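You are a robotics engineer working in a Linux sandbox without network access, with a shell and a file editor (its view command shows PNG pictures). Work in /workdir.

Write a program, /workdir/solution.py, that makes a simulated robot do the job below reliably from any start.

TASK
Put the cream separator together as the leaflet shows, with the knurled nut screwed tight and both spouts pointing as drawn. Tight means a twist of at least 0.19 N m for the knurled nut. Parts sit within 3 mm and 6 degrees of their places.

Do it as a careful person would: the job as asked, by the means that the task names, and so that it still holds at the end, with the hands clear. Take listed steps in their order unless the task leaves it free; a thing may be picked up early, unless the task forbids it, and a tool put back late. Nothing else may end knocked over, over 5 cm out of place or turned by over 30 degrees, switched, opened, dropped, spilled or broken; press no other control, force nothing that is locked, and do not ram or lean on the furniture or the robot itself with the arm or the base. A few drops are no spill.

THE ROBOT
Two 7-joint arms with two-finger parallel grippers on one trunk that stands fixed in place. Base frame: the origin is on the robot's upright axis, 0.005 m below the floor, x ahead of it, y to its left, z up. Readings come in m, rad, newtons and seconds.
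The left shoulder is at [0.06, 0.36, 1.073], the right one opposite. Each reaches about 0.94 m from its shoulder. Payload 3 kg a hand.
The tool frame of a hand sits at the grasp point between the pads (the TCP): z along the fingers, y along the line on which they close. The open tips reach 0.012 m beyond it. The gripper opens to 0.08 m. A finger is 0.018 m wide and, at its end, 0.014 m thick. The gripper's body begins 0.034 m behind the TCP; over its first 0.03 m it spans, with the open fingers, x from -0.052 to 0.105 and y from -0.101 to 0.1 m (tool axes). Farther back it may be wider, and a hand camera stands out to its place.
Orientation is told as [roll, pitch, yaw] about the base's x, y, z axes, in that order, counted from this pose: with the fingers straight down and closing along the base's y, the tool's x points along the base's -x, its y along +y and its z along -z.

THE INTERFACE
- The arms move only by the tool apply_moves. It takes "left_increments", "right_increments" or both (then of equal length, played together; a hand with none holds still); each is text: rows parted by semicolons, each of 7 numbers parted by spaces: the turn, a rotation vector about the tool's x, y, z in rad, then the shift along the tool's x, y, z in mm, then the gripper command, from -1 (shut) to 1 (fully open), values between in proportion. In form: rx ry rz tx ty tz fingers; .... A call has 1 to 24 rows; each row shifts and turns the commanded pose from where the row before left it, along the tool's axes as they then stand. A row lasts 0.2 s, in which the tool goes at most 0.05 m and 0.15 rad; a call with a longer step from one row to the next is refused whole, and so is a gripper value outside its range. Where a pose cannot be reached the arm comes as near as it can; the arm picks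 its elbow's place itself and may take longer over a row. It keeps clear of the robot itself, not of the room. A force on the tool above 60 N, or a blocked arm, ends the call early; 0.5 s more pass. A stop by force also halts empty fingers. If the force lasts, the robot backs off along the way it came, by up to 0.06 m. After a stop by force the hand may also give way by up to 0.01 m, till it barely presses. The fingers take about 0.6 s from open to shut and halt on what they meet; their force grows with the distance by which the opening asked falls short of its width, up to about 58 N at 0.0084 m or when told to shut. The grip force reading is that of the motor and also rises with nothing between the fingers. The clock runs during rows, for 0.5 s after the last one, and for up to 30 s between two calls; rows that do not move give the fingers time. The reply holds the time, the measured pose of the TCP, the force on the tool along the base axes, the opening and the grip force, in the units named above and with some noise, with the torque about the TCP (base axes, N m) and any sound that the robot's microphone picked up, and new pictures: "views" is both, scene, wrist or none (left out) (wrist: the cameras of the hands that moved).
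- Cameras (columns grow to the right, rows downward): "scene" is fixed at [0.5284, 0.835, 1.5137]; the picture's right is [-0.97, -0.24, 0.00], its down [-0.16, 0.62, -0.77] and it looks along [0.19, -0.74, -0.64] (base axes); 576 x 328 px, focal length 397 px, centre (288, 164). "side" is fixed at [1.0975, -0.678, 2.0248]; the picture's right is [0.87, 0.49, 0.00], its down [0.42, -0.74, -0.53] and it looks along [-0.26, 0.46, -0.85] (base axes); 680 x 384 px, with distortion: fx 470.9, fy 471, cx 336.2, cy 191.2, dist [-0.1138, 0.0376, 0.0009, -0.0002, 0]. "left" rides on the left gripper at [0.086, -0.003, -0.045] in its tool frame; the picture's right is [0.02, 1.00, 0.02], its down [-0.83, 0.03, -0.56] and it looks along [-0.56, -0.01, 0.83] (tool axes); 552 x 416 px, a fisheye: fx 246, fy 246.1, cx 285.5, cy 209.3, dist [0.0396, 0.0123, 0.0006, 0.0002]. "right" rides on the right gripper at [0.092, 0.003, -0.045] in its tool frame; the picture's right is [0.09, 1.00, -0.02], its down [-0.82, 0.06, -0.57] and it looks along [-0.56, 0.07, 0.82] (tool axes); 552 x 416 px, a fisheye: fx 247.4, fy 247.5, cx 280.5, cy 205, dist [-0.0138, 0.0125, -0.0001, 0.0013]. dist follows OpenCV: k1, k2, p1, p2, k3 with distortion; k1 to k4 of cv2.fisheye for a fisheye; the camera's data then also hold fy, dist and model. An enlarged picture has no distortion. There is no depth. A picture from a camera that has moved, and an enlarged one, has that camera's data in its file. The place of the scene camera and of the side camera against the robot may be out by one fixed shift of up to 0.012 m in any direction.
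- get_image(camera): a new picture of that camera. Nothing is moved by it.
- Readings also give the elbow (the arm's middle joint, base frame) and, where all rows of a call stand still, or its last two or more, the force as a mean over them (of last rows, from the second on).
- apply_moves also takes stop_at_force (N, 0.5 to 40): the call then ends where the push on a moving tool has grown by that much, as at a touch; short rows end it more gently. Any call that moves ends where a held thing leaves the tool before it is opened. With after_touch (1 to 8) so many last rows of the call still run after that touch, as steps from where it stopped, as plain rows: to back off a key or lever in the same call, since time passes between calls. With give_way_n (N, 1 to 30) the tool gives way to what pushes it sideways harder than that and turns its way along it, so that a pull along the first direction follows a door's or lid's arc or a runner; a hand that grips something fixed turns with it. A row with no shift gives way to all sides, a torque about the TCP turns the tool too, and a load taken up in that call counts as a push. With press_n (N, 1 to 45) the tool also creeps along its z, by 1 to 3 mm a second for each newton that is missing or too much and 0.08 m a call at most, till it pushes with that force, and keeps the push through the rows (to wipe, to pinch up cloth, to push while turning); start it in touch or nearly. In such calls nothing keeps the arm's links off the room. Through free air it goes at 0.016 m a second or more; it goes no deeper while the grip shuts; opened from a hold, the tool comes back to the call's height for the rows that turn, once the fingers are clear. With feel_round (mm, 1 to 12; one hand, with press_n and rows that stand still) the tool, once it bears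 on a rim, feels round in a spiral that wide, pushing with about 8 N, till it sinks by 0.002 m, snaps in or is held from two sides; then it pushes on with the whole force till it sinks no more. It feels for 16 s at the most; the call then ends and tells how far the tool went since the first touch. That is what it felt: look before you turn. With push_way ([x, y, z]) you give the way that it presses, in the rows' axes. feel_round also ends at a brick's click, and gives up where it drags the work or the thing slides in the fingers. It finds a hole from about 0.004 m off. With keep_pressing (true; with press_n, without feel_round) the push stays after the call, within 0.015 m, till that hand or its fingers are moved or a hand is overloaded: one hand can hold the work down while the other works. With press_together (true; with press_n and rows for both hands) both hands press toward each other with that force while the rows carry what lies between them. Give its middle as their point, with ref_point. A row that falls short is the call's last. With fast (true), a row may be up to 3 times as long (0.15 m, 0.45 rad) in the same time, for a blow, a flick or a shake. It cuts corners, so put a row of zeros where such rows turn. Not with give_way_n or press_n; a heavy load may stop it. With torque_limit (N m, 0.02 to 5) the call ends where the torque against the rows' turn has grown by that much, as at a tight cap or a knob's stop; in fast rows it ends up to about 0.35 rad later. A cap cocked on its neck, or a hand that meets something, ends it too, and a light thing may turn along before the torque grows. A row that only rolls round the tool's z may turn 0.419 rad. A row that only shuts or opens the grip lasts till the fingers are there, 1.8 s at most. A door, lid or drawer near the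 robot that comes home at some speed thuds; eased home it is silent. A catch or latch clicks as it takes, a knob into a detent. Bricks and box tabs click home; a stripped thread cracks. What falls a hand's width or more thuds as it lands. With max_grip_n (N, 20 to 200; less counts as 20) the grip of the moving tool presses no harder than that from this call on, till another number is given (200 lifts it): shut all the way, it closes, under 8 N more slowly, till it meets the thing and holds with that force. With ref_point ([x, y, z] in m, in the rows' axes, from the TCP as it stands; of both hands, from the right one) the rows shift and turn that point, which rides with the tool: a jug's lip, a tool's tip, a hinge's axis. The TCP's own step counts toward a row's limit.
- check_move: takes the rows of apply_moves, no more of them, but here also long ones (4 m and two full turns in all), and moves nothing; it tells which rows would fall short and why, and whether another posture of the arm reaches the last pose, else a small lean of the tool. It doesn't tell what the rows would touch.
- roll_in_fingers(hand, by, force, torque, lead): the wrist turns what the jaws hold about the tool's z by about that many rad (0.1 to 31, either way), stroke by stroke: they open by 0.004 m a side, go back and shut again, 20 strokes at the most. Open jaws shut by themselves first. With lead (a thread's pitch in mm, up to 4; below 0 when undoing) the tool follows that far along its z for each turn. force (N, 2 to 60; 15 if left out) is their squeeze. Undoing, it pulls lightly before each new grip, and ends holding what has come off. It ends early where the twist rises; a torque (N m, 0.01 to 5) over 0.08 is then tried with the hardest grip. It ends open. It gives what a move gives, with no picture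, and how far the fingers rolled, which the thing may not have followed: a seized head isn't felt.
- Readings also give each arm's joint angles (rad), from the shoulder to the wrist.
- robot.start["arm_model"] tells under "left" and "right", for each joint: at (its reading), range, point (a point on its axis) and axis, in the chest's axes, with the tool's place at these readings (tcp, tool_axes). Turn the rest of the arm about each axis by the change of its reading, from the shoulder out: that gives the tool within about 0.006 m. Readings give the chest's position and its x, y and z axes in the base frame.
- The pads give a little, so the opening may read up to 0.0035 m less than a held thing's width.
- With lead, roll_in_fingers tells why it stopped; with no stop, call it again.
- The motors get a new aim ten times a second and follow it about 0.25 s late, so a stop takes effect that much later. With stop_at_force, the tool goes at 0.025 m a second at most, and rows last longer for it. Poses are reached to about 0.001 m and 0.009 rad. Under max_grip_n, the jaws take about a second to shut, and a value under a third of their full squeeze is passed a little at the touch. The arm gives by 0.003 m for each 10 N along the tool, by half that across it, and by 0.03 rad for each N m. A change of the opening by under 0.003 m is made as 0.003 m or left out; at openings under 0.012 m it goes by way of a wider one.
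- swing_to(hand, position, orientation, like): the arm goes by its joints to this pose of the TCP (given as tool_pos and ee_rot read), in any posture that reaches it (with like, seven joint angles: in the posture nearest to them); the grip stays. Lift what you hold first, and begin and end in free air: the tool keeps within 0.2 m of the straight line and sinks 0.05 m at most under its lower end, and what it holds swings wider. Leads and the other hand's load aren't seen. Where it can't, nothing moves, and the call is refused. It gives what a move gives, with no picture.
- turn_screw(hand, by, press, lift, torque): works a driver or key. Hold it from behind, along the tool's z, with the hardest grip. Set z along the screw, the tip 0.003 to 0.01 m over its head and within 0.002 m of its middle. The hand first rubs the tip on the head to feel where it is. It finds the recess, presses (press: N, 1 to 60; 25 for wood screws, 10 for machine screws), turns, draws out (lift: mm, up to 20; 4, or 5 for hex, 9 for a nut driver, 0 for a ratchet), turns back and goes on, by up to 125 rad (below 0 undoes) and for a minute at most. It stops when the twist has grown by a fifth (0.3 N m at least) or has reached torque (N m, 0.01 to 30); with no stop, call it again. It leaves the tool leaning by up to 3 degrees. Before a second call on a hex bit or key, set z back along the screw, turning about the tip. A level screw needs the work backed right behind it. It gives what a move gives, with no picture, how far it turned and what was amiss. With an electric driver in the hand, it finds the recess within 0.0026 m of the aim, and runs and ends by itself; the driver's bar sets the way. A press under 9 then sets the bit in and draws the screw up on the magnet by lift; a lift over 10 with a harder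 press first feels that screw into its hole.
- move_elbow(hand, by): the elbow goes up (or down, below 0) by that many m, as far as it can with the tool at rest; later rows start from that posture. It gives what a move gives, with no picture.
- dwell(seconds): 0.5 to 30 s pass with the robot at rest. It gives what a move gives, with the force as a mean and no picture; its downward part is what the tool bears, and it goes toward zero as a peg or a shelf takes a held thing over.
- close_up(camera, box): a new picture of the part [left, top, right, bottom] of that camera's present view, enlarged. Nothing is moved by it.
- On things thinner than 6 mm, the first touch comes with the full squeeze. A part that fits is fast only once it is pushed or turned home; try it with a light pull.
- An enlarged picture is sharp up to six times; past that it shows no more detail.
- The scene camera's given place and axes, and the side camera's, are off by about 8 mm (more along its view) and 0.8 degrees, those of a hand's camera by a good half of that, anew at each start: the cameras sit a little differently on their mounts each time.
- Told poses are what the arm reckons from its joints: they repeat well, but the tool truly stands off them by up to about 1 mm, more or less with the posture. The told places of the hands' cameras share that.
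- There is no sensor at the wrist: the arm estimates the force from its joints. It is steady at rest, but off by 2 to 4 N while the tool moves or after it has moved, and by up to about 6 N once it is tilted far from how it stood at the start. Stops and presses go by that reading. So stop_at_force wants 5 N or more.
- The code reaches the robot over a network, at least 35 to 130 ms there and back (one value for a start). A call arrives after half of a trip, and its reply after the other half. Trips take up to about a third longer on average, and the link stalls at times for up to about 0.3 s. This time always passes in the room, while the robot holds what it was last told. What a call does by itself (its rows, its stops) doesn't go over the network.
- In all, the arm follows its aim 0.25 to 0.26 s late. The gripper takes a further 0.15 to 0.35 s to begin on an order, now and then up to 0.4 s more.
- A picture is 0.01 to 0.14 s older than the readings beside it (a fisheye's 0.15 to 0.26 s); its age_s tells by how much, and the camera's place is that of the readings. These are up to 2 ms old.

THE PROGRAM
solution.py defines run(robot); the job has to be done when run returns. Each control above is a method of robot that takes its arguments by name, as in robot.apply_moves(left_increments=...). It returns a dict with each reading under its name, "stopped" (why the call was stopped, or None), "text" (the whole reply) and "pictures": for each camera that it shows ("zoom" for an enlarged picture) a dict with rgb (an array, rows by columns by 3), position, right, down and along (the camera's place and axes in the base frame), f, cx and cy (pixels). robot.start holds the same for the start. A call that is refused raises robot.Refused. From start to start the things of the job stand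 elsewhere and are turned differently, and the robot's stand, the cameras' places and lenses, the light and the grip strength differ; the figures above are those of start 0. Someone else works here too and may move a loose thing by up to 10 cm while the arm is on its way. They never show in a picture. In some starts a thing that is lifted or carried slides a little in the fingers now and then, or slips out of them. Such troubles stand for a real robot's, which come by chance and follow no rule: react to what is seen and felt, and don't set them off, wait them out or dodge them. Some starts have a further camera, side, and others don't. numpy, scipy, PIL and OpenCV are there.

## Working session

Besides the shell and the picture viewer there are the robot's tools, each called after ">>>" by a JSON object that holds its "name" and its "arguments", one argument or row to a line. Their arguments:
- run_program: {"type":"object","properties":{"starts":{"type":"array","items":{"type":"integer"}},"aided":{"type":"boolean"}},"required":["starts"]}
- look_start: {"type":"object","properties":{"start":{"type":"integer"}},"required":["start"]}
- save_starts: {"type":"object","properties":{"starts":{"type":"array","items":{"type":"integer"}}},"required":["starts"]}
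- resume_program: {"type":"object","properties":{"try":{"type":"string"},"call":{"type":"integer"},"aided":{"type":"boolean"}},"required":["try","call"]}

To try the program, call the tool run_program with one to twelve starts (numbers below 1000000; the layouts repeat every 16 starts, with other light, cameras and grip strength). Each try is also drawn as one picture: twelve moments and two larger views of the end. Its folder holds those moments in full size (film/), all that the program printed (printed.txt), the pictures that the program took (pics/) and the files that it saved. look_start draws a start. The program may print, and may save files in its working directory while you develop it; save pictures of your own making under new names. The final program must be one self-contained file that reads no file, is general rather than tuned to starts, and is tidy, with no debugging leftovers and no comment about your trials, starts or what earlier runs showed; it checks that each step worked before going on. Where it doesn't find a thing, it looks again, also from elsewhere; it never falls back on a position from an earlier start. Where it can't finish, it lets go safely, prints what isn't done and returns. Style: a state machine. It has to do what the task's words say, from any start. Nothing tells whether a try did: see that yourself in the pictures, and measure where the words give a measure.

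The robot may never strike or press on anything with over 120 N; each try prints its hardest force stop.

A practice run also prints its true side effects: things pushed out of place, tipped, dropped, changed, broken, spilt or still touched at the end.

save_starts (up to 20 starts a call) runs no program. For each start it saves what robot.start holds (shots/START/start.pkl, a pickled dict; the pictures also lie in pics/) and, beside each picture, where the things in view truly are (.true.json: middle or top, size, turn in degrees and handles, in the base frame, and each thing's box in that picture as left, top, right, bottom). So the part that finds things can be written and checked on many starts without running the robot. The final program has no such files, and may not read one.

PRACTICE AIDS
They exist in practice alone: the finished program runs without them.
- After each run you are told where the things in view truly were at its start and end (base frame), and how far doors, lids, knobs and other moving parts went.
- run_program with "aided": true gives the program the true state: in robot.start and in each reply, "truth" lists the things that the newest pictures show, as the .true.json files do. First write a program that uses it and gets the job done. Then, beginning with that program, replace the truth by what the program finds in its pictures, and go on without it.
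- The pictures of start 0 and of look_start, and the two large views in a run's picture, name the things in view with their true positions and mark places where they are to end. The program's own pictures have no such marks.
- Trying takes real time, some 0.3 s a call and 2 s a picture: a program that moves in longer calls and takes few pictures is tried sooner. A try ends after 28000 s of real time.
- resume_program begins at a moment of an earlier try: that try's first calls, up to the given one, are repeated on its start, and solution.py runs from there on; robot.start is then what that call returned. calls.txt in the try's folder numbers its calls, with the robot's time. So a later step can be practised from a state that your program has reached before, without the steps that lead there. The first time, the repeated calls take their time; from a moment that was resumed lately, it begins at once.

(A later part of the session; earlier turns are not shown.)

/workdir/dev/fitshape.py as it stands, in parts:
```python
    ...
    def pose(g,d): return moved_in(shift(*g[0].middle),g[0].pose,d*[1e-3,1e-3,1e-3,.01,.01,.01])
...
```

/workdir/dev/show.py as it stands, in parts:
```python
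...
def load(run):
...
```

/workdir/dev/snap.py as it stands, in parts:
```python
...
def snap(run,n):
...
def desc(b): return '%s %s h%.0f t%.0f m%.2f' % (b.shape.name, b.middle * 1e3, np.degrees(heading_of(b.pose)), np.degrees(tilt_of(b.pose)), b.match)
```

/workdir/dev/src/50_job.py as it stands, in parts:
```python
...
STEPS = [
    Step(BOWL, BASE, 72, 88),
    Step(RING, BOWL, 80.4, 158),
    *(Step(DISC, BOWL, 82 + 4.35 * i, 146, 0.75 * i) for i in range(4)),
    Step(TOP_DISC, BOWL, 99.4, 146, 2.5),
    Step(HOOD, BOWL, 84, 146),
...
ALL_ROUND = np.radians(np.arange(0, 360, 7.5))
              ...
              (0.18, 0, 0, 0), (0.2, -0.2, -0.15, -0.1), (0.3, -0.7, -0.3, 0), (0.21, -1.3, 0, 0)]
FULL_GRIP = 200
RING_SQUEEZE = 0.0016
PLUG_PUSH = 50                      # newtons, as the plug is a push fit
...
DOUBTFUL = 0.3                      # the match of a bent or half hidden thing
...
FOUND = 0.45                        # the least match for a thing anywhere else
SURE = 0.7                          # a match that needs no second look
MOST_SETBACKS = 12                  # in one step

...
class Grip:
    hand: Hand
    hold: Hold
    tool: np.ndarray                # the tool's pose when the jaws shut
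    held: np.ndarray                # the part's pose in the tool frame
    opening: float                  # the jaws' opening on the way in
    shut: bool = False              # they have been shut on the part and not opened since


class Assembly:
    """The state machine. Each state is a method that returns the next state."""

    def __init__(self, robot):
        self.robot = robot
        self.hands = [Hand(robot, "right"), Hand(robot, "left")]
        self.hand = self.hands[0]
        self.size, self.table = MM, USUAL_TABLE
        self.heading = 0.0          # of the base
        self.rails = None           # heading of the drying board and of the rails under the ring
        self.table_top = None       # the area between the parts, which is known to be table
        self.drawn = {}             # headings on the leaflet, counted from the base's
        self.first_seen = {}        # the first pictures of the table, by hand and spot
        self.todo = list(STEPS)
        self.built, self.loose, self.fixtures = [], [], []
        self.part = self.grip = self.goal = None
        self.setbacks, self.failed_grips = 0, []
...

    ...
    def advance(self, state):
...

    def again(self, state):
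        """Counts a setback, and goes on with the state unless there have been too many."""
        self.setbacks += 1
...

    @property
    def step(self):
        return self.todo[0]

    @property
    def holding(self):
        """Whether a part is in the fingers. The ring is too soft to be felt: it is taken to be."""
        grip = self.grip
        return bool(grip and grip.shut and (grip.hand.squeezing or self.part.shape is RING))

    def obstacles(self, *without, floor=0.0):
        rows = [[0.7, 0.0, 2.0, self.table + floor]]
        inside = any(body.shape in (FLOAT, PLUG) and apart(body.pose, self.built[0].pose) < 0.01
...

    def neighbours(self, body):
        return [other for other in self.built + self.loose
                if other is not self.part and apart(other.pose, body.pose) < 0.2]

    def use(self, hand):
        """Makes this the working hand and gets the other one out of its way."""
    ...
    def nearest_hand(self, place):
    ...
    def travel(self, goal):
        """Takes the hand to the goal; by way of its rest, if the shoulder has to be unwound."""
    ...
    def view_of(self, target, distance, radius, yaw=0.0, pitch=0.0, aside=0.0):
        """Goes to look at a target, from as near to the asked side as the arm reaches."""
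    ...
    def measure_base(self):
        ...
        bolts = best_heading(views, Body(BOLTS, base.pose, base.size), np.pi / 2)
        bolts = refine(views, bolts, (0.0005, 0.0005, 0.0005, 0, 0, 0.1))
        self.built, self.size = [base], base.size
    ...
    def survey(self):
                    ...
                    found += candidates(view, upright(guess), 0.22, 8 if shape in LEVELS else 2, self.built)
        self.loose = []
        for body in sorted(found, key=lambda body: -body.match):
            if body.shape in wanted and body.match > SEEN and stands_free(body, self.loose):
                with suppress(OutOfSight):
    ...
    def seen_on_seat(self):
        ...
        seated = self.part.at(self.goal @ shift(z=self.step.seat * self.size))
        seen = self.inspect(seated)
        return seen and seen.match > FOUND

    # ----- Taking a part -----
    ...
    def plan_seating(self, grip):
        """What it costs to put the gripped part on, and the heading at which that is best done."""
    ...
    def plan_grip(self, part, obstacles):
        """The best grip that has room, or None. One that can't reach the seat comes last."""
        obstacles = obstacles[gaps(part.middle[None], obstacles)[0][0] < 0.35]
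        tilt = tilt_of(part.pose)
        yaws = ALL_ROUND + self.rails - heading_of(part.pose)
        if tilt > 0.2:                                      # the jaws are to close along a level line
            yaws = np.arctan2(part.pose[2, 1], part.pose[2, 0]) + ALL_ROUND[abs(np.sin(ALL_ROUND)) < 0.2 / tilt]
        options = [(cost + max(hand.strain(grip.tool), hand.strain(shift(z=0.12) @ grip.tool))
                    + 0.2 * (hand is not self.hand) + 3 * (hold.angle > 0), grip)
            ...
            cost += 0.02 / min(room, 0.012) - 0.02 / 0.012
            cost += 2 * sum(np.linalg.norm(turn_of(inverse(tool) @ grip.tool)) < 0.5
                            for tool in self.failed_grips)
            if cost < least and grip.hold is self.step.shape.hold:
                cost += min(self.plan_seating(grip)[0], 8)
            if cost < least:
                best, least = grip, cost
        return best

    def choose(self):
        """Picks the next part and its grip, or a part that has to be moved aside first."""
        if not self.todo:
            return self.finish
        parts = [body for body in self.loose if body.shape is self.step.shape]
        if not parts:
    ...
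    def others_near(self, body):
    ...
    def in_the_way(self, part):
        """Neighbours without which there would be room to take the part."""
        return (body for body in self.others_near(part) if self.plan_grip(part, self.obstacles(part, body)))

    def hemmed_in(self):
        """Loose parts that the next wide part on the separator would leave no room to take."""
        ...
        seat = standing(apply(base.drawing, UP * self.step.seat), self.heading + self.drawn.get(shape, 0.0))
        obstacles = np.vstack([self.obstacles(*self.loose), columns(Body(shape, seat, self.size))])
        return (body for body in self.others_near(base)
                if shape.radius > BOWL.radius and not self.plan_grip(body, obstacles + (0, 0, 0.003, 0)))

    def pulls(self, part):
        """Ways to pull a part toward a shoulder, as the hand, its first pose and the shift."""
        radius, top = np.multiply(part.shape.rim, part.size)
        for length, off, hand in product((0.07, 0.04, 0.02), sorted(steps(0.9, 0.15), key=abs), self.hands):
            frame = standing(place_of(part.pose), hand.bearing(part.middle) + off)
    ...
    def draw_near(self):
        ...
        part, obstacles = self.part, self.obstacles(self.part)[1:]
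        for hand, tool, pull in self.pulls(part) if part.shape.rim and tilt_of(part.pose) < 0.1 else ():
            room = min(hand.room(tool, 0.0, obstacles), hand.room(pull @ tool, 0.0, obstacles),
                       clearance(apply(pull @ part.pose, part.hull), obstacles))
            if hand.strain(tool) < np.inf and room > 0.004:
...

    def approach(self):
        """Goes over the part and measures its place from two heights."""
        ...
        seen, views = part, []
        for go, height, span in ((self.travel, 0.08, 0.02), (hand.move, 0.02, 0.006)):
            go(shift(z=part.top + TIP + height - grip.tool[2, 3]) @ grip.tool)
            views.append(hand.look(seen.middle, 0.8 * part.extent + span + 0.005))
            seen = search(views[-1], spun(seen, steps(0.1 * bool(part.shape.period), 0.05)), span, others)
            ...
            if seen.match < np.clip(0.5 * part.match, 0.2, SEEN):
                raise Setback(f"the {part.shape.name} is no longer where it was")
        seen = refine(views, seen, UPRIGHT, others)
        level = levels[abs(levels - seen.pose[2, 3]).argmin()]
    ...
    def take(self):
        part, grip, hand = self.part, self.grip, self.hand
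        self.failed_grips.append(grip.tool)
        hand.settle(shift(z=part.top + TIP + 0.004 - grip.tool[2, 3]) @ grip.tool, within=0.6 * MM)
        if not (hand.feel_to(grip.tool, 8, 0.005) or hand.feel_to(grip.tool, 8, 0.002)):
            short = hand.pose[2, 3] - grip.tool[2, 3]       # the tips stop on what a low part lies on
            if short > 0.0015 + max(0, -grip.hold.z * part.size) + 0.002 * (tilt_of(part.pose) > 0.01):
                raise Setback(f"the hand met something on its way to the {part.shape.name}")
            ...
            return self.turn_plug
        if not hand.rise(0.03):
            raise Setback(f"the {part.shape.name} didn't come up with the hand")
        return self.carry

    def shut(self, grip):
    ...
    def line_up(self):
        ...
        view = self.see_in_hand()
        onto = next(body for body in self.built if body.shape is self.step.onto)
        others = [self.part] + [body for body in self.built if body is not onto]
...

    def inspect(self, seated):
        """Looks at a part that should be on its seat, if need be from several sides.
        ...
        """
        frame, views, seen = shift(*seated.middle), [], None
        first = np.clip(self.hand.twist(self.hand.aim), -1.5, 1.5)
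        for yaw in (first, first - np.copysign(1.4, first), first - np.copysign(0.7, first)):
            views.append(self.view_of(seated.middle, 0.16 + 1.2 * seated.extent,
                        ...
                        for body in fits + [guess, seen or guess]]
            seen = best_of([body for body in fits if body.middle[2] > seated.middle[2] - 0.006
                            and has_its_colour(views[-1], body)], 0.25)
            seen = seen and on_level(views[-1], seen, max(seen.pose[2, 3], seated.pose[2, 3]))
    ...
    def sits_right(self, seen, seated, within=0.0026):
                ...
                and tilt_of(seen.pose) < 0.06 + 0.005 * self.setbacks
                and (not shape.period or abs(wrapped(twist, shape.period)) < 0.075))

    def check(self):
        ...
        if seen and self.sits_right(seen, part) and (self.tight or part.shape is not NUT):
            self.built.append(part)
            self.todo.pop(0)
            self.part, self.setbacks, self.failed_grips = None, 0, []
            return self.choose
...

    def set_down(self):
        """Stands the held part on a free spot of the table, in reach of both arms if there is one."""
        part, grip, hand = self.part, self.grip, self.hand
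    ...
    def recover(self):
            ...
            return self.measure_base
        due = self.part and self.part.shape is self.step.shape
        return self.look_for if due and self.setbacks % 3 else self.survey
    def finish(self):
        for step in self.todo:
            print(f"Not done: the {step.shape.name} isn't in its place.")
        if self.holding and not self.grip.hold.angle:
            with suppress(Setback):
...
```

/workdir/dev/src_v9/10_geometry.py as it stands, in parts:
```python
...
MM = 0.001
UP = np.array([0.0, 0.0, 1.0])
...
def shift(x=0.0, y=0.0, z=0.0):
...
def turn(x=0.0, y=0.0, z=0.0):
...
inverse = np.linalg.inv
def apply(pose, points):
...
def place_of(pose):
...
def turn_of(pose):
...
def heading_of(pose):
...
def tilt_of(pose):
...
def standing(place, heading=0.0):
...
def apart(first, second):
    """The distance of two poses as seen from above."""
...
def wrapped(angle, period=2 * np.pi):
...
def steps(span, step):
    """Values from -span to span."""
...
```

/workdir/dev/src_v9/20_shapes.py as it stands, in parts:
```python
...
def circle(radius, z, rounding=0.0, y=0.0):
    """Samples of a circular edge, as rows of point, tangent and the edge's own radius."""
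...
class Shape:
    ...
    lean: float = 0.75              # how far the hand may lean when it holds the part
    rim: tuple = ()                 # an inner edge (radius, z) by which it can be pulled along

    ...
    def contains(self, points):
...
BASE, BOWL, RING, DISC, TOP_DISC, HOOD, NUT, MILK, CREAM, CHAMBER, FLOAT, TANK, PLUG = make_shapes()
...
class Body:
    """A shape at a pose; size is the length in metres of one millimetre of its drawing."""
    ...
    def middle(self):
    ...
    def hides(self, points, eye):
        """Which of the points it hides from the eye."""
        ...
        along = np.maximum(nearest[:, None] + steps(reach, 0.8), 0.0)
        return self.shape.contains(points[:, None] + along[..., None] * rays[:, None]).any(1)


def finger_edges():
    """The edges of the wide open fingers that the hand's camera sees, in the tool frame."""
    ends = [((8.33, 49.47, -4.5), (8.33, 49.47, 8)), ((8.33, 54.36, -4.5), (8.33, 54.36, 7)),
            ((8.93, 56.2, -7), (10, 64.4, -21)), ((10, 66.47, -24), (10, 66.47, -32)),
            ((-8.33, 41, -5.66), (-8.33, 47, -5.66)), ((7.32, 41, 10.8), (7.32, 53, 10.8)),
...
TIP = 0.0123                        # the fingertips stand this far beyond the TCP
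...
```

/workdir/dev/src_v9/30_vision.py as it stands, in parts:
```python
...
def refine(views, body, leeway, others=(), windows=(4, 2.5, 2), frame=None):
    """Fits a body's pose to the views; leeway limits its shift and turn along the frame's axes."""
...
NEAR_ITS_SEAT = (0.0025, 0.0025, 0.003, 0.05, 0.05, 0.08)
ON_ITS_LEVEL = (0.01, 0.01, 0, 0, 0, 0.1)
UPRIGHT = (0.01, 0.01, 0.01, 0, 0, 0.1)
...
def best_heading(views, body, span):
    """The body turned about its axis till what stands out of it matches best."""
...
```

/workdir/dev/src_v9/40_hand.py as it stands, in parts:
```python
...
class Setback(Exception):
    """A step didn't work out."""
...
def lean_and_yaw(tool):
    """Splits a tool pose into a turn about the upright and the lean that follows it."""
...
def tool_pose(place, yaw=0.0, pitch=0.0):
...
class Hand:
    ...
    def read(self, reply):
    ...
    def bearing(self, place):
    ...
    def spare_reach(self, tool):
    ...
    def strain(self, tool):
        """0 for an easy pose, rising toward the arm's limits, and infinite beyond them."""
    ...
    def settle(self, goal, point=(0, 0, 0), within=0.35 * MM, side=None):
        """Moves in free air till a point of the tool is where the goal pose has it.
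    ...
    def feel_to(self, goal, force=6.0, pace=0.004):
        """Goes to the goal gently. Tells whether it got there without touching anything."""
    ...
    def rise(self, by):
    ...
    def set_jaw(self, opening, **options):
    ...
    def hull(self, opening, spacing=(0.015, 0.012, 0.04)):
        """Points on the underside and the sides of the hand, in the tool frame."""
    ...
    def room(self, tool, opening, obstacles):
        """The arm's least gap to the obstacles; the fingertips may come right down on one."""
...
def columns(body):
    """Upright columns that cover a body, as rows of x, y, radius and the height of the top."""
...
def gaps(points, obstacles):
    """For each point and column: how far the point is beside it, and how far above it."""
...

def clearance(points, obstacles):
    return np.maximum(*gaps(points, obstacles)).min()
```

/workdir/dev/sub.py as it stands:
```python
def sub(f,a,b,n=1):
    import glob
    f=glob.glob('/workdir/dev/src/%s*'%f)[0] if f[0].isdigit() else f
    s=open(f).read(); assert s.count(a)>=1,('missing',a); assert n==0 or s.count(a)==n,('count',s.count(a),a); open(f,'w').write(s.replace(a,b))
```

```bash
cd /workdir/dev; python3 - <<'E'
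from sub import sub
sub('20','''        return self.shape.contains(points[:, None] + along[..., None] * rays[:, None]).any(1)
''','''        return self.shape.contains(points[:, None] + along[..., None] * rays[:, None]).any(1)

    def share_hidden(self, eye, others):
        """How much of its face the other bodies hide from the eye."""
        face = apply(self.drawing, circle(*self.shape.face)[::2, :3])
        return np.mean(np.any([other.hides(face, eye) for other in others], 0))
''')
sub('40','''def clearance(points, obstacles):
    return np.maximum(*gaps(points, obstacles)).min()
''','''def clearance(points, obstacles):
    return np.maximum(*gaps(points, obstacles)).min()


def clear_of(points, bodies, gap=0.003):
    """Whether the points can be come at from above, past the bodies."""
    return all(clearance(points, np.array(columns(body))) > gap for body in bodies)
''')
sub('20','''    @property
    def bottom(self):
        return apply(self.pose, self.hull)[:, 2].min()

    @property
    def top(self):
        return apply(self.pose, self.hull)[:, 2].max()
''','''    @property
    def points(self):
        return apply(self.pose, self.hull)

    @property
    def bottom(self):
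        return self.points[:, 2].min()

    @property
    def top(self):
        return self.points[:, 2].max()
''')
sub('50','''    shut: bool = False              # they have been shut on the part and not opened since
''','''    shut: bool = False              # they have been shut on the part and not opened since

    def over(self, part, gap):
        """The tool's pose raised till the fingertips are that far above the part."""
        return shift(z=part.top + TIP + gap - self.tool[2, 3]) @ self.tool
''')
sub('50','''            cost += 2 * sum(np.linalg.norm(turn_of(inverse(tool) @ grip.tool)) < 0.5
                            for tool in self.failed_grips)
            if cost < least and grip.hold is self.step.shape.hold:
                cost += min(self.plan_seating(grip)[0], 8)
            if cost < least:
                best, least = grip, cost
        return best
''','''            cost += self.drawbacks(part, grip) if cost < least else 0
            if cost < least:
                best, least = grip, cost
        return best

    def drawbacks(self, part, grip):
        """The costs of a grip that has failed before, meets neighbours or can't reach the seat."""
        others = [body for body in self.built + self.loose
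                  if body is not part and 0.01 < apart(body.pose, part.pose) < 0.2]
        eyes = [place_of(grip.over(part, gap) @ grip.hand.mount) for gap in LOOKING_HEIGHTS]
        failures = sum(np.linalg.norm(turn_of(inverse(tool) @ grip.tool)) < 0.5 for tool in self.failed_grips)
        touches = not clear_of(apply(grip.tool, grip.hand.hull(grip.opening)), others, MM)
        cost = 2 * failures + 4 * touches + 2 * sum(part.share_hidden(eye, others) for eye in eyes)
        return cost + (min(self.plan_seating(grip)[0], 8) if grip.hold is self.step.shape.hold else 0)
''')
sub('50','''"""The best grip that has room, or None. One that can't reach the seat comes last."""''','''"""The best grip that has room, or None."""''')
sub('50','''FULL_GRIP = 200
''','''LOOKING_HEIGHTS = (0.08, 0.02)      # of the fingertips over a part that is about to be taken
FULL_GRIP = 200
''')
sub('50','''        obstacles = np.vstack([self.obstacles(*self.loose), columns(Body(shape, seat, self.size))])
        return (body for body in self.others_near(base)
                if shape.radius > BOWL.radius and not self.plan_grip(body, obstacles + (0, 0, 0.003, 0)))
''','''        seated = Body(shape, seat, self.size)
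        obstacles = np.vstack([self.obstacles(*self.loose), columns(seated)]) + (0, 0, 0.003, 0)
        return (body for body in self.others_near(base) if shape.radius > BOWL.radius
                and not (clear_of(body.points, [seated]) and self.plan_grip(body, obstacles)))
''')
sub('50','''        radius, top = np.multiply(part.shape.rim, part.size)
''','''        shape, tilt = part.shape, tilt_of(part.pose)
        radius, top = np.multiply(shape.rim if tilt < 1 else (shape.profile[0][0], shape.height), part.size)
        if radius < 0.024 or np.sin(tilt) > 0.1:
            return
''')
sub('50','''in self.pulls(part) if part.shape.rim and tilt_of(part.pose) < 0.1 else ():''','''in self.pulls(part):''')
sub('50','''clearance(apply(pull @ part.pose, part.hull), obstacles))''','''clearance(apply(pull, part.points), obstacles))''')
sub('20','''    rim: tuple = ()                 #''','''    rim: tuple = (0, 0)             #''')
sub('50','''        for go, height, span in ((self.travel, 0.08, 0.02), (hand.move, 0.02, 0.006)):
            go(shift(z=part.top + TIP + height - grip.tool[2, 3]) @ grip.tool)
''','''        for go, height in zip((self.travel, hand.move), LOOKING_HEIGHTS):
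            go(grip.over(part, height))
            if part.share_hidden(place_of(hand.pose @ hand.mount), others) > 0.6:
                continue
            span = 0.006 if views else 0.02
''')
sub('50','''                raise Setback(f"the {part.shape.name} is no longer where it was")
        seen = refine(views''','''                self.failed_grips.append(grip.tool)
                raise Setback(f"the {part.shape.name} is no longer where it was")
        if not views:
            return self.take
        seen = refine(views''')
sub('50','''        hand.settle(shift(z=part.top + TIP + 0.004 - grip.tool[2, 3]) @ grip.tool, within=0.6 * MM)
''','''        way_out = self.way_out()
        hand.settle(grip.over(part, 0.004), within=0.6 * MM)
''')
sub('50','''        if not hand.rise(0.03):
            raise Setback(f"the {part.shape.name} didn't come up with the hand")
        return self.carry
''','''        if not (all(hand.feel_to(move @ hand.aim, 15) for move in way_out) and hand.rise(0.03)):
            raise Setback(f"the {part.shape.name} didn't come up with the hand")
        return self.carry

    def way_out(self):
        """The shifts that bring the part out from under a spout or the tank, if it stands there."""
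        part, grip = self.part, self.grip
        roofs = [body for body in self.built if body.shape in (MILK, CREAM, TANK)]
        if part.bottom > self.table + 0.03 or clear_of(part.points, roofs):
            return []
        for length, angle in product(np.arange(0.015, 0.1, 0.015), ALL_ROUND[::2]):
            move = shift(length * np.cos(angle), length * np.sin(angle))
            if (clear_of(apply(move, part.points), self.neighbours(part), 0.005)
                    and grip.hand.room(move @ grip.tool, grip.opening, self.obstacles(part)) > 0.002):
                return [shift(z=0.004), move]
        raise Setback(f"the {part.shape.name} can't be brought out from under the separator")
''')
sub('50','''        seen = self.inspect(seated)
        return seen and seen.match > FOUND
''','''        below = self.built[-1]      # a disc that is already on must not be taken for the lost one
        seen = self.inspect(seated, below.middle[2] + 0.0022 if below.shape is seated.shape else 0.0)
        return seen and seen.match > FOUND
''')
sub('50','''    def inspect(self, seated):''','''    def inspect(self, seated, lowest=0.0):''')
sub('50','''        frame, views, seen = shift(*seated.middle), [], None
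''','''        frame, views, seen = shift(*seated.middle), [], None
        lowest = max(lowest, seated.middle[2] - 0.006)
''')
sub('50','''if body.middle[2] > seated.middle[2] - 0.006
''','''if body.middle[2] > lowest
''')
sub('50','''            self.built.append(part)
            self.todo.pop(0)
''','''            self.built.append(seen if part.shape is DISC else part)
            self.todo.pop(0)
''')
sub('50','''        self.loose = []
        for body in sorted(found, key=lambda body: -body.match):
''','''        known, self.loose = self.loose, []

        def doubt(body):
            return -body.match - any(old.shape is body.shape and apart(old.pose, body.pose) < 0.005 for old in known)

        for body in sorted(found, key=doubt):
''')
E
python3 build.py; cat > t32.py <<'E'
from snap import *
import glob,sys,time
for f in sorted(glob.glob('/workdir/runs/0[56][569]_*/snaps.pkl')):
    run=f.split('/')[3]; S=pickle.load(open(f,'rb')); out=[]; seen=set()
    for n in S:
        try: job,name=snap(run,n)
        except Exception as e: print(run,e); break
        if name=='choose' and job.todo and job.step.shape in (MILK,CREAM,TANK) and job.step not in seen:
            seen.add(job.step); h=[b.shape.name for b in job.hemmed_in()]
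            if h: out.append((job.step.shape.name,h))
    print(run[4:],out or '',end='; ',flush=True)
E
python3 t32.py
```

```text
start43 ; start49 ; start50 [('milk spout', ['float'])]; start51 ; start52 [('milk spout', ['float'])]; start53 ; start54 ; start55 ; start56 ; start55 [('milk spout', ['float'])]; start57 ; start58 ; start59 ; start60 ; start62 ; start63 ; start64 ; start65 ; start66 [('milk spout', ['float'])]; start67 ; start68 [('milk spout', ['float'])]; start69 ; start70 ; start71 [('milk spout', ['float'])]; start72 ; start73 ; start74 ; start75 ; 
```

```bash
cd /workdir/dev; python3 - <<'E'
from sub import sub
sub('50','[:2, 3], 0.13, self.table + 0.27]','[:2, 3], 133 * self.size, self.table + 0.27]')
E
grep -n "check cone disc" ../runs/065_start69/log.txt; python3 build.py resume=065_start74:350 'stop=done==12'
```

```text
103:@164 t300 r333/325MB check cone disc right
126:@184 t333 r371/325MB check cone disc right
149:@204 t366 r409/325MB check cone disc right
171:@223 t404 r442/325MB check cone disc right
```

```bash
cd /workdir/dev; cat > t33.py <<'E'
from snap import *
job,name=snap('065_start74',350); part=job.part; print(desc(part))
obstacles=job.obstacles(part)[1:]
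for hand,tool,pull in job.pulls(part):
    r=(hand.room(tool,0,obstacles),hand.room(pull@tool,0,obstacles),clearance(apply(pull,part.points),obstacles))
    if min(r)>0 : print(hand.side,np.round(place_of(pull)*1e3),'%.3f'%hand.spare_reach(tool),np.round(np.array(r)*1e3), place_of(tool)*1e3)
E
python3 t33.py
```

```text
float chamber [911.4  23.6 758.5] h-0 t180 m0.67
left [-65.  26.  -0.] 0.043 [29. 15. 26.] [862.   43.1 842.1]
left [-61.  35.  -0.] 0.041 [35. 28. 17.] [865.4  50.3 842.1]
left [-68.  16.  -0.] 0.041 [13.  9. 36.] [859.6  35.5 842.1]
left [-55.  44.  -0.] 0.037 [24. 21.  9.] [870.   56.9 842.1]
left [-47.  51.  -0.] 0.029 [21. 16.  2.] [875.4  62.7 842.1]
right [-69.  12.  -0.] -0.001 [ 8.  7. 39.] [859.1  33.  842.1]
right [-66.  22.  -0.] -0.017 [25. 13. 29.] [861.1  40.7 842.1]
right [-62.  32.  -0.] -0.036 [35. 23. 20.] [864.2  48.  842.1]
left [-37.  15.  -0.] 0.043 [29. 30. 40.] [862.   43.1 842.1]
left [-35.  20.  -0.] 0.041 [35. 32. 35.] [865.4  50.3 842.1]
left [-39.   9.  -0.] 0.041 [13. 13. 46.] [859.6  35.5 842.1]
left [-31.  25.  -0.] 0.037 [24. 21. 31.] [870.   56.9 842.1]
left [-27.  29.  -0.] 0.029 [21. 21. 28.] [875.4  62.7 842.1]
right [-39.   7.  -0.] -0.001 [ 8.  7. 47.] [859.1  33.  842.1]
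left [-22.  33.  -0.] 0.017 [21. 21. 25.] [881.6  67.6 842.1]
right [-38.  13.  -0.] -0.017 [25. 24. 42.] [861.1  40.7 842.1]
left [-17.  36.  -0.] 0.001 [21. 21. 24.] [888.5  71.6 842.1]
right [-36.  18.  -0.] -0.036 [35. 35. 37.] [864.2  48.  842.1]
left [-12.  38.  -0.] -0.019 [21. 21. 24.] [896.   74.4 842.1]
left [-19.   7.  -0.] 0.043 [29. 29. 51.] [862.   43.1 842.1]
left [-17.  10.  -0.] 0.041 [35. 34. 49.] [865.4  50.3 842.1]
left [-19.   4.  -0.] 0.041 [13. 14. 54.] [859.6  35.5 842.1]
left [-16.  13.  -0.] 0.037 [24. 21. 47.] [870.   56.9 842.1]
left [-14.  15.  -0.] 0.029 [21. 21. 45.] [875.4  62.7 842.1]
right [-20.   4.  -0.] -0.001 [ 8.  7. 54.] [859.1  33.  842.1]
left [-11.  17.  -0.] 0.017 [21. 21. 44.] [881.6  67.6 842.1]
right [-19.   6.  -0.] -0.017 [25. 24. 52.] [861.1  40.7 842.1]
left [-9. 18. -0.] 0.001 [21. 21. 44.] [888.5  71.6 842.1]
right [-18.   9.  -0.] -0.036 [35. 35. 49.] [864.2  48.  842.1]
left [-6. 19. -0.] -0.019 [21. 21. 44.] [896.   74.4 842.1]
```

```bash
cd /workdir/dev; python3 - <<'E'
from sub import sub
sub('50','''        shape, tilt = part.shape, tilt_of(part.pose)
        radius, top = np.multiply(shape.rim if tilt < 1 else (shape.profile[0][0], shape.height), part.size)
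        if radius < 0.024 or np.sin(tilt) > 0.1:
            return
''','''        tilt = tilt_of(part.pose)
        radius, top = np.multiply(part.shape.rim if tilt < 1 else part.shape.profile[0], part.size)
        if radius < 29 * part.size or np.sin(tilt) > 0.1:   # it would tip over or roll
            return
''')
E
python3 build.py resume=065_start74:350 'stop=done==12'; python3 t33.py | head -5
```

```text
float chamber [911.4  23.6 758.5] h-0 t180 m0.67
```

>>> {"name": "resume_program", "arguments": {
  "try": "065_start74",
  "call": 350,
  "aided": true
}}

```text
start 74: the program ran to its end; ended at 2121 s after 350 calls; force stops 0; side effects: none; picture: runs/066_start74/film.png
truly, at the start (base frame, m): bowl bottom middle [0.915, -0.177, 0.773], turned -136.0 degrees; rubber ring middle [0.702, -0.376, 0.756]; cone disc middle [0.618, -0.307, 0.763], turned -9.0 degrees; cone disc middle [0.626, -0.386, 0.763], turned 75.0 degrees; cone disc middle [0.634, -0.465, 0.763], turned 6.0 degrees; cone disc middle [0.642, -0.545, 0.763], turned 176.0 degrees; top disc middle [0.694, -0.299, 0.77], turned -160.0 degrees; bowl hood middle [0.636, -0.084, 0.761], turned -53.0 degrees; milk spout middle [0.834, -0.348, 0.762], turned -62.0 degrees; cream spout middle [0.665, 0.21, 0.753], turned 50.0 degrees; float chamber middle [0.857, 0.061, 0.758], turned -98.0 degrees; float middle [0.648, 0.007, 0.75], turned -95.0 degrees; milk tank middle [0.839, 0.226, 0.776], turned -80.0 degrees; tap plug middle [0.71, -0.559, 0.788], turned -43.0 degrees; knurled nut middle [0.692, -0.468, 0.751], turned -115.0 degrees; drying board middle [0.668, -0.422, 0.754], turned -84.0 degrees
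truly, at the end (base frame, m): 
draw_near: the float chamber can't be reached
draw_near: the float chamber can't be reached
draw_near: the float chamber can't be reached
draw_near: the float chamber can't be reached
draw_near: the float chamber can't be reached
draw_near: the float chamber can't be reached
draw_near: the float chamber can't be reached
draw_near: the float chamber can't be reached
draw_near: the float chamber can't be reached
draw_near: the float chamber can't be reached
draw_near: the float chamber can't be reached
draw_near: the float chamber can't be reached
Not done: the float chamber isn't in its place.
Not done: the float isn't in its place.
Not done: the milk tank isn't in its place.
Not done: the tap plug isn't in its place.
done 11, real 1525 s
```

```bash
cd /workdir/dev; cat > t33.py <<'E'
from snap import *
job,name=snap('065_start74',350); part=job.part; print(desc(part))
B=[b for b in job.built+job.loose if b is not part]
radius,top=np.multiply(part.shape.profile[0],part.size)
for hand in job.hands:
  for lean in (0.3,0.45,0.6,0.75):
    for off in (-0.3,0,0.3,0.6):
        frame = standing(place_of(part.pose), hand.bearing(part.middle) + off)
        tool = frame @ shift(0.007 - radius, 0, top - 0.005) @ turn(y=-lean) @ tool_pose((0.009, 0, TIP), np.pi)
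        r=min((hand.room(tool,0,np.array(columns(b))),b.shape.name) for b in B)
        if hand.spare_reach(tool)>-0.01: print(hand.side,lean,off,'%.3f'%hand.spare_reach(tool),'%.0f %s'%(r[0]*1e3,r[1]),'%.0f'%(1e3*hand.room(tool,0,np.array(job.fixtures))))
E
python3 t33.py
```

```text
float chamber [911.4  23.6 758.5] h-0 t180 m0.67
right 0.6 -0.3 -0.003 -30 cream spout 113
right 0.6 0 0.003 -44 cream spout 106
right 0.6 0.3 -0.003 -28 cream spout 79
right 0.75 -0.3 0.008 -27 cream spout 107
right 0.75 0 0.013 -39 cream spout 89
right 0.75 0.3 0.008 -34 cream spout 85
left 0.45 -0.3 -0.001 10 milk tank 85
left 0.45 0 0.004 -3 milk tank 97
left 0.45 0.3 -0.001 1 cream spout 99
left 0.6 -0.3 0.015 5 milk tank 93
left 0.6 0 0.021 -8 milk tank 108
left 0.6 0.3 0.015 -4 cream spout 114
left 0.6 0.6 -0.003 -30 cream spout 111
left 0.75 -0.3 0.026 1 milk tank 100
left 0.75 0 0.031 -14 milk tank 123
left 0.75 0.3 0.026 -6 cream spout 123
left 0.75 0.6 0.008 -37 cream spout 123
```

```bash
cd /workdir/dev; python3 - <<'E'
from sub import sub
import re
f='src/50_job.py'; s=open(f).read()
a=s.index('    def pulls(self, part):'); b=s.index('    def approach(self):')
s=s[:a]+'''    def plan_pull(self, part, obstacles):
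        """A way to pull a part toward a shoulder, as the hand, its first pose and the shift."""
        tilt, obstacles = tilt_of(part.pose), obstacles[1:]
        radius, top = np.multiply(part.shape.rim if tilt < 1 else part.shape.profile[0], part.size)
        if radius < 29 * part.size or np.sin(tilt) > 0.1:   # it would tip over or roll
            return None
        for length, lean, off, hand in product((0.07, 0.04, 0.02), (0.75, 0.6, 0.45),
                                               sorted(steps(0.9, 0.15), key=abs), self.hands):
            frame = standing(place_of(part.pose), hand.bearing(part.middle) + off)
            edge = frame @ shift(0.007 - radius, 0, top - 0.005) @ turn(y=-lean)
            tool, pull = edge @ tool_pose((0.009, 0, TIP), np.pi), shift(*-length * frame[:3, 0])
            if hand.strain(tool) < np.inf and 0.004 < min(
                    hand.room(tool, 0.0, obstacles), hand.room(pull @ tool, 0.0, obstacles),
                    clearance(apply(pull, part.points), obstacles)):
                return hand, tool, pull
        return None

    def draw_near(self):
        """Hooks the shut fingertips behind the rim of a part that can't be gripped, and pulls."""
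        part, plan = self.part, self.plan_pull(self.part, self.obstacles(self.part))
        if plan is None:
            raise Setback(f"the {part.shape.name} can't be reached")
        hand, tool, pull = plan
        self.use(hand)
        hand.jaw = 0.0
        self.travel(shift(z=0.02) @ tool)
        hand.settle(shift(z=0.008) @ tool, within=MM)
        if not hand.feel_to(tool, pace=0.002):
            hand.rise(0.002)
        hand.feel_to(pull @ hand.aim, 15)
        hand.rise(0.03)
        part.pose = pull @ part.pose
        return self.again(self.look_for)

'''+s[b:]
open(f,'w').write(s)
sub('50','''        """Neighbours without which there would be room to take the part."""
        return (body for body in self.others_near(part) if self.plan_grip(part, self.obstacles(part, body)))
''','''        """Neighbours without which there would be room to take the part, or to pull it nearer."""
        for plan in (self.plan_grip, self.plan_pull):
            if not plan(part, self.obstacles(part)):
                yield from (body for body in self.others_near(part) if plan(part, self.obstacles(part, body)))
''')
sub('50','''and apart(other.pose, body.pose) < 0.2]

    def in_the_way''','''and apart(other.pose, body.pose) < 0.17 + other.radius]

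    def in_the_way''')
E
python3 build.py resume=065_start74:350 'stop=done==12 or job.setbacks>6'; python3 - <<'E'
from snap import *
job,name=snap('065_start74',350); p=job.plan_pull(job.part,job.obstacles(job.part)); print(p and (p[0].side,place_of(p[1]),place_of(p[2])*1e3))
E
python3 t32.py
```

```text
None
start43 ; start49 ; start50 [('milk spout', ['float'])]; start51 ; start52 [('milk spout', ['float'])]; start53 ; start54 ; start55 ; start56 ; start55 [('milk spout', ['float'])]; start57 ; start58 ; start59 ; start60 ; start62 ; start63 ; start64 ; start65 ; start66 [('milk spout', ['float'])]; start67 ; start68 [('milk spout', ['float'])]; start69 ; start70 ; start71 [('milk spout', ['float'])]; start72 ; start73 ; start74 ; start75 ; start74 ; 
```

```bash
cd /workdir/dev; python3 - <<'E'
from snap import *
import time
job,name=snap('065_start74',350); t=time.time(); print(job.choose().__name__,job.part.shape.name,time.time()-t)
E
```

```text
approach milk tank 2.5617382526397705
```

>>> {"name": "resume_program", "arguments": {
  "try": "065_start74",
  "call": 350,
  "aided": true
}}

```text
start 74: the program ran to its end; ended at 1055 s after 120 calls; force stops 0; side effects: none; picture: runs/067_start74/film.png
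truly, at the start (base frame, m): bowl bottom middle [0.915, -0.177, 0.773], turned -136.0 degrees; rubber ring middle [0.702, -0.376, 0.756]; cone disc middle [0.618, -0.307, 0.763], turned -9.0 degrees; cone disc middle [0.626, -0.386, 0.763], turned 75.0 degrees; cone disc middle [0.634, -0.465, 0.763], turned 6.0 degrees; cone disc middle [0.642, -0.545, 0.763], turned 176.0 degrees; top disc middle [0.694, -0.299, 0.77], turned -160.0 degrees; bowl hood middle [0.636, -0.084, 0.761], turned -53.0 degrees; milk spout middle [0.834, -0.348, 0.762], turned -62.0 degrees; cream spout middle [0.665, 0.21, 0.753], turned 50.0 degrees; float chamber middle [0.857, 0.061, 0.758], turned -98.0 degrees; float middle [0.648, 0.007, 0.75], turned -95.0 degrees; milk tank middle [0.839, 0.226, 0.776], turned -80.0 degrees; tap plug middle [0.71, -0.559, 0.788], turned -43.0 degrees; knurled nut middle [0.692, -0.468, 0.751], turned -115.0 degrees; drying board middle [0.668, -0.422, 0.754], turned -84.0 degrees
truly, at the end (base frame, m): bowl bottom middle [0.755, -0.124, 0.85], turned -157.0 degrees; milk spout middle [0.737, -0.093, 0.832], turned 120.0 degrees; cream spout middle [0.737, -0.157, 0.872], turned -120.0 degrees; float chamber middle [0.756, -0.125, 0.91], turned -175.0 degrees; float middle [0.648, 0.007, 0.75], turned -95.0 degrees; milk tank middle [0.655, 0.176, 0.776], turned -84.0 degrees; tap plug middle [0.71, -0.559, 0.788], turned -43.0 degrees; knurled nut middle [0.755, -0.124, 0.883], turned 30.0 degrees; drying board middle [0.668, -0.422, 0.754], turned -84.0 degrees
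done 12, real 321 s
```

```bash
cd /workdir/dev; python3 build.py resume=065_start71:445 'stop=done==13 or job.setbacks>6'; python3 - <<'E'
from snap import *
import time
job,name=snap('065_start71',445); t=time.time(); print(job.choose().__name__,job.part.shape.name,time.time()-t)
g=job.grip; print(g.hand.side,lean_and_yaw(g.tool),[job.part.share_hidden(place_of(g.over(job.part,h)@g.hand.mount),job.built) for h in LOOKING_HEIGHTS])
print([place_of(m)*1e3 for m in job.way_out()])
E
```

```text
approach float 1.8549811840057373
left (array([-0. , -0.4,  0. ]), np.float64(3.1132403935174677)) [np.float64(0.3684210526315789), np.float64(1.0)]
[array([0., 0., 4.]), array([-10.6,  10.6,   0. ])]
```

>>> {"name": "resume_program", "arguments": {
  "try": "065_start71",
  "call": 445,
  "aided": true
}}

```text
start 71: the program ran to its end; ended at 896 s after 22 calls; force stops 0; side effects: none; picture: runs/068_start71/film.png
truly, at the start (base frame, m): bowl bottom middle [0.856, -0.279, 0.773], turned -91.0 degrees; rubber ring middle [0.641, -0.309, 0.757]; cone disc middle [0.606, -0.215, 0.763], turned 157.0 degrees; cone disc middle [0.576, -0.283, 0.763], turned -141.0 degrees; cone disc middle [0.546, -0.35, 0.763], turned -33.0 degrees; cone disc middle [0.515, -0.417, 0.763], turned -132.0 degrees; top disc middle [0.671, -0.244, 0.77], turned -66.0 degrees; bowl hood middle [0.606, -0.052, 0.762], turned -117.0 degrees; milk spout middle [0.783, -0.438, 0.762], turned 112.0 degrees; cream spout middle [0.873, 0.262, 0.755], turned 84.0 degrees; float chamber middle [0.865, 0.061, 0.76], turned -121.0 degrees; float middle [0.669, -0.008, 0.752], turned -122.0 degrees; milk tank middle [0.699, 0.189, 0.775], turned -105.0 degrees; tap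 plug middle [0.57, -0.43, 0.787], turned -61.0 degrees; knurled nut middle [0.62, -0.386, 0.753], turned 113.0 degrees; drying board middle [0.593, -0.331, 0.755], turned -114.0 degrees
truly, at the end (base frame, m): bowl bottom middle [0.734, -0.12, 0.844], turned -111.0 degrees; rubber ring middle [0.735, -0.119, 0.818]; cone disc middle [0.735, -0.12, 0.826], turned 155.0 degrees; cone disc middle [0.735, -0.12, 0.83], turned -115.0 degrees; cone disc middle [0.734, -0.12, 0.835], turned -18.0 degrees; cone disc middle [0.734, -0.12, 0.839], turned -138.0 degrees; top disc middle [0.734, -0.12, 0.85], turned -78.0 degrees; bowl hood middle [0.734, -0.12, 0.844], turned -137.0 degrees; milk spout middle [0.725, -0.088, 0.827], turned 107.0 degrees; cream spout middle [0.713, -0.145, 0.865], turned -132.0 degrees; float chamber middle [0.736, -0.119, 0.899], turned -142.0 degrees; float middle [0.736, -0.119, 0.904], turned -119.0 degrees; milk tank middle [0.699, 0.189, 0.775], turned -105.0 degrees; tap plug middle [0.57, -0.43, 0.787], turned -61.0 degrees; knurled nut middle [0.734, -0.12, 0.875], turned -61.0 degrees; drying board middle [0.593, -0.331, 0.755], turned -114.0 degrees
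done 13, real 40 s
```

```bash
cd /workdir/dev; python3 lg.py 068_start71 '@' 30 | cut -c1-160; python3 build.py resume=065_start69:204 'stop=done==6 or job.setbacks>6'
```

```text
@445 t0 r0/85MB choose float left
 grip float left yaw 178 lean 0.45 reach 0.141 room 0.003
@445 t0 r2/100MB approach float left
 fit#447 1 float [669. -8.2 736.6] h0.0 t0.0 m0.58 T [0. 0.2 0.7] yaw -122.0 tilt 0 z [0.737, 0.766]
 fit#448 1 float [669. -8.2 736.6] h0.0 t0.0 m0.58 T [0. 0.2 0.7] yaw -122.0 tilt 0 z [0.737, 0.766]
@448 t867 r8/135MB take float left
 #450 feel8 [668.6 -8.1 767.5] F [-0.3, 0.0, 1.2] Tz 0.02 o 0.0295 0.0 
 #451 jaw40 [668.7 -7.9 767.4] F [-0.3, 0.3, 1.0] Tz 0.0 o 0.0126 31.8 
 #452 {'stop_at_force': 15} [668.4 -8.4 771.6] F [-0.2, 0.1, -0.4] Tz 0.18 o 0.0126 31.8 
 #453 {'stop_at_force': 15} [658. 2.3 771.2] F [0.2, -1.1, 1.2] Tz 0.21 o 0.0126 31.9 
 #454 rise [658. 2.2 801.3] F [-0.3, 0.8, -0.6] Tz 0.08 o 0.0126 31.9 
@454 t875 r15/135MB carry float left
@455 t878 r18/135MB line_up float left
 fit#456 1 float [ 734.5 -118.6 945.6] h-0.7 t1.0 m0.63 T [0.7 0.6 1.7] yaw -121.0 tilt 0 z [0.947, 0.977]
 fit#457 1 float chamber [ 735.2 -119.4 875.9] h-13.6 t0.0 m0.60 T [0.8 0.4 0.5] yaw -142.0 tilt 0 z [0.877, 0.922]
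 in hand: shift [ 0.1 0.1 -0.1] turn [-0.8 0.8 1.9]
@457 t878 r22/150MB lower float left
 #463 feel [ 735.4 -119.4 919.8] F [0.6, 0.4, 0.9] Tz 0.11 o 0.0126 32.2 touch
@463 t888 r32/150MB let_go float left
 #464 jaw [ 735.5 -119.3 919.8] F [0.7, 0.5, 0.2] Tz 0.12 o 0.0256 0.1 
 #465 rise [ 734.9 -119.4 969.5] F [-0.2, 0.0, -2.3] Tz 0.23 o 0.0256 0.1 
@465 t892 r35/150MB check float left
 fit#467 1 float [ 735.6 -118.9 888.9] h1.9 t0.6 m0.68 T [ 0.4 -0.3 0.4] yaw -119.0 tilt 0 z [0.89, 0.919]
```

>>> {"name": "resume_program", "arguments": {
  "try": "065_start69",
  "call": 204,
  "aided": true
}}

```text
start 69: the program ran to its end; ended at 408 s after 23 calls; force stops 0; side effects: none; picture: runs/069_start69/film.png
truly, at the start (base frame, m): bowl bottom middle [0.751, -0.285, 0.783], turned -137.0 degrees; rubber ring middle [0.551, -0.433, 0.768]; cone disc middle [0.496, -0.358, 0.774], turned -102.0 degrees; cone disc middle [0.489, -0.427, 0.774], turned -109.0 degrees; cone disc middle [0.482, -0.496, 0.774], turned -102.0 degrees; cone disc middle [0.475, -0.565, 0.774], turned 77.0 degrees; top disc middle [0.562, -0.364, 0.78], turned -168.0 degrees; bowl hood middle [0.592, -0.056, 0.772], turned -100.0 degrees; milk spout middle [0.66, 0.17, 0.773], turned -125.0 degrees; cream spout middle [0.781, -0.479, 0.766], turned 54.0 degrees; float chamber middle [0.844, 0.001, 0.77], turned -124.0 degrees; float middle [0.695, -0.008, 0.763], turned -90.0 degrees; milk tank middle [0.843, 0.18, 0.785], turned -91.0 degrees; tap plug middle [0.568, -0.562, 0.796], turned 147.0 degrees; knurled nut middle [0.54, -0.514, 0.764], turned -92.0 degrees; drying board middle [0.519, -0.465, 0.766], turned -96.0 degrees
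truly, at the end (base frame, m): bowl bottom middle [0.68, -0.191, 0.85], turned -157.0 degrees; rubber ring middle [0.68, -0.192, 0.825]; cone disc middle [0.68, -0.191, 0.833], turned -87.0 degrees; cone disc middle [0.68, -0.192, 0.837], turned -81.0 degrees; cone disc middle [0.68, -0.192, 0.842], turned -73.0 degrees; cone disc middle [0.68, -0.192, 0.847], turned 129.0 degrees; top disc middle [0.563, -0.364, 0.78], turned -168.0 degrees; bowl hood middle [0.592, -0.056, 0.772], turned -100.0 degrees; milk spout middle [0.66, 0.17, 0.773], turned -125.0 degrees; cream spout middle [0.781, -0.479, 0.766], turned 54.0 degrees; float chamber middle [0.844, 0.001, 0.77], turned -124.0 degrees; float middle [0.695, -0.008, 0.763], turned -90.0 degrees; milk tank middle [0.843, 0.18, 0.785], turned -91.0 degrees; tap plug middle [0.569, -0.561, 0.796], turned 146.0 degrees; knurled nut middle [0.541, -0.513, 0.764], turned -93.0 degrees; leaflet middle [0.996, -0.111, 0.877], turned -103.0 degrees
done 6, real 43 s
```

```bash
cd /workdir/dev; python3 - <<'E'
from sub import sub
sub('50','''        if not self.todo:
            return self.finish
''','''        if not self.todo:
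            return self.review
''')
sub('50','''        self.todo = list(STEPS)
''','''        self.todo, self.to_review = list(STEPS), [MILK, CREAM]
''')
sub('50','''abs(wrapped(twist, shape.period)) < 0.075))''','''abs(wrapped(twist, shape.period)) < MOST_TWIST))''')
sub('50','''MOST_SETBACKS = 12 ''','''MOST_TWIST = 0.075                  # against the heading that the leaflet draws
MOST_SETBACKS = 12 ''')
sub('50','''    def set_down(self):
''','''    def review(self):
        """With all parts on, looks whether the next spout still points as drawn."""
        if not self.to_review:
            return self.finish
        spout = self.built_part(self.to_review[0])
        drawn, channel = self.heading + self.drawn[spout.shape], apply(spout.drawing, (80, 0, 20))
        self.use(self.nearest_hand(channel))
        view = self.view_of(channel, 0.26, 0.1, wrapped(drawn + np.pi - self.hand.bearing(channel)))
        spout.pose[:2, 3] = self.hand.base.pose[:2, 3]
        seen = refine([view], best_heading([view], spout, np.pi / 2), ON_ITS_AXIS, self.built)
        if seen.match < DOUBTFUL:
            raise Setback(f"the {spout.shape.name} isn't seen on its seat")
        spout.pose = seen.pose
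        if abs(wrapped(heading_of(spout.pose) - drawn)) > MOST_TWIST:
            return self.again(self.turn_spout)
        self.to_review.pop(0)
        return self.review

    def turn_spout(self):
        """Takes a spout's channel loosely between the fingers and leads it round."""
        spout = self.built_part(self.to_review[0])
        by = wrapped(self.heading + self.drawn[spout.shape] - heading_of(spout.pose))
        (_, _, floor), (end, half, _) = np.multiply(spout.shape.boxes[0], self.size)
        astride = shift(end - 0.012, 0, floor) @ turn(y=0.6) @ tool_pose(UP * TIP, np.pi)
        arc = [spout.pose @ turn(z=angle) @ astride for angle in np.linspace(0, by, 8)]
        self.use(min(self.hands, key=lambda hand: max(map(hand.strain, arc)) + (hand is not self.hand)))
        hand = self.hand
        hand.jaw = 2 * half + 0.014
        self.travel(shift(z=0.03) @ arc[0])
        if hand.feel_to(arc[0]):
            hand.set_jaw(2 * half + 0.003)
            hand.move(*arc[1:], pace=0.004, stop_at_force=10)
            hand.set_jaw(2 * half + 0.014)
        hand.rise(0.03)
        self.part, self.todo = self.built.pop(), STEPS[-1:]         # the plug may have turned with it
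        return self.check

    def set_down(self):
''')
sub('50','''    def neighbours(self, body):
''','''    def built_part(self, shape):
        return next(body for body in self.built if body.shape is shape)

    def neighbours(self, body):
''')
sub('50','''onto = next(body for body in self.built if body.shape is self.step.onto)''','''onto = self.built_part(self.step.onto)''')
sub('50','''(0.0005, 0.0005, 0.0005, 0, 0, 0.1))''','''ON_ITS_AXIS)''')
sub('30','''ON_ITS_LEVEL = ''','''ON_ITS_AXIS = (0.0005, 0.0005, 0.0005, 0, 0, 0.1)
ON_ITS_LEVEL = ''')
sub('50','''        due = self.part and''','''        if not self.todo:
            return self.review
        due = self.part and''')
sub('50','''        for step in self.todo:
            print(f"Not done: the {step.shape.name} isn't in its place.")
''','''        for shape in [step.shape for step in self.todo] or self.to_review:
            print(f"Not done: the {shape.name} wasn't seen to sit as drawn.")
''')
E
sed -n 1,105p src/10_geometry.py | grep -n "def wrapped" -A4
```

```text
88:def wrapped(angle, period=2 * np.pi):
89-    return (angle + period / 2) % period - period / 2
90-
91-
92-def unit(vectors):
```

```bash
cd /workdir/dev; python3 - <<'E'
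from sub import sub
sub('50','''        seen = refine([view], best_heading([view], spout, np.pi / 2), ON_ITS_AXIS, self.built)
''','''        others = [body for body in self.built if body is not spout]
        seen = refine([view], best_heading([view], spout, np.pi / 2), ON_ITS_AXIS, others)
''')
sub('50','''            self.part, self.setbacks, self.failed_grips = None, 0, []
            return self.choose
''','''            self.part, self.failed_grips = None, []
            if not self.todo:
                return self.review
            self.setbacks = 0
            return self.choose
''')
sub('50','''moved aside first."""
        if not self.todo:
            return self.review
''','''moved aside first."""
''')
E
cat > xs.py <<'E'

def experiment(job, spy):
    true = dict(job.drawn)
    for offs in ((0.3, -0.25), (0, 0)):
        job.to_review = [MILK, CREAM]; job.setbacks = 0
        job.drawn[MILK], job.drawn[CREAM] = true[MILK] + offs[0], true[CREAM] + offs[1]
        state = job.review
        while state and state != job.finish: state = job.advance(state)
E
grep -n "finish" ../runs/065_start69/log.txt ../runs/065_start72/log.txt;  python3 build.py resume=065_start69:457 exp=xs.py
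```

```text
../runs/065_start69/log.txt:404:@457 t896 r1432/325MB finish  right
../runs/065_start72/log.txt:396:@468 t961 r1319/325MB finish  right
```

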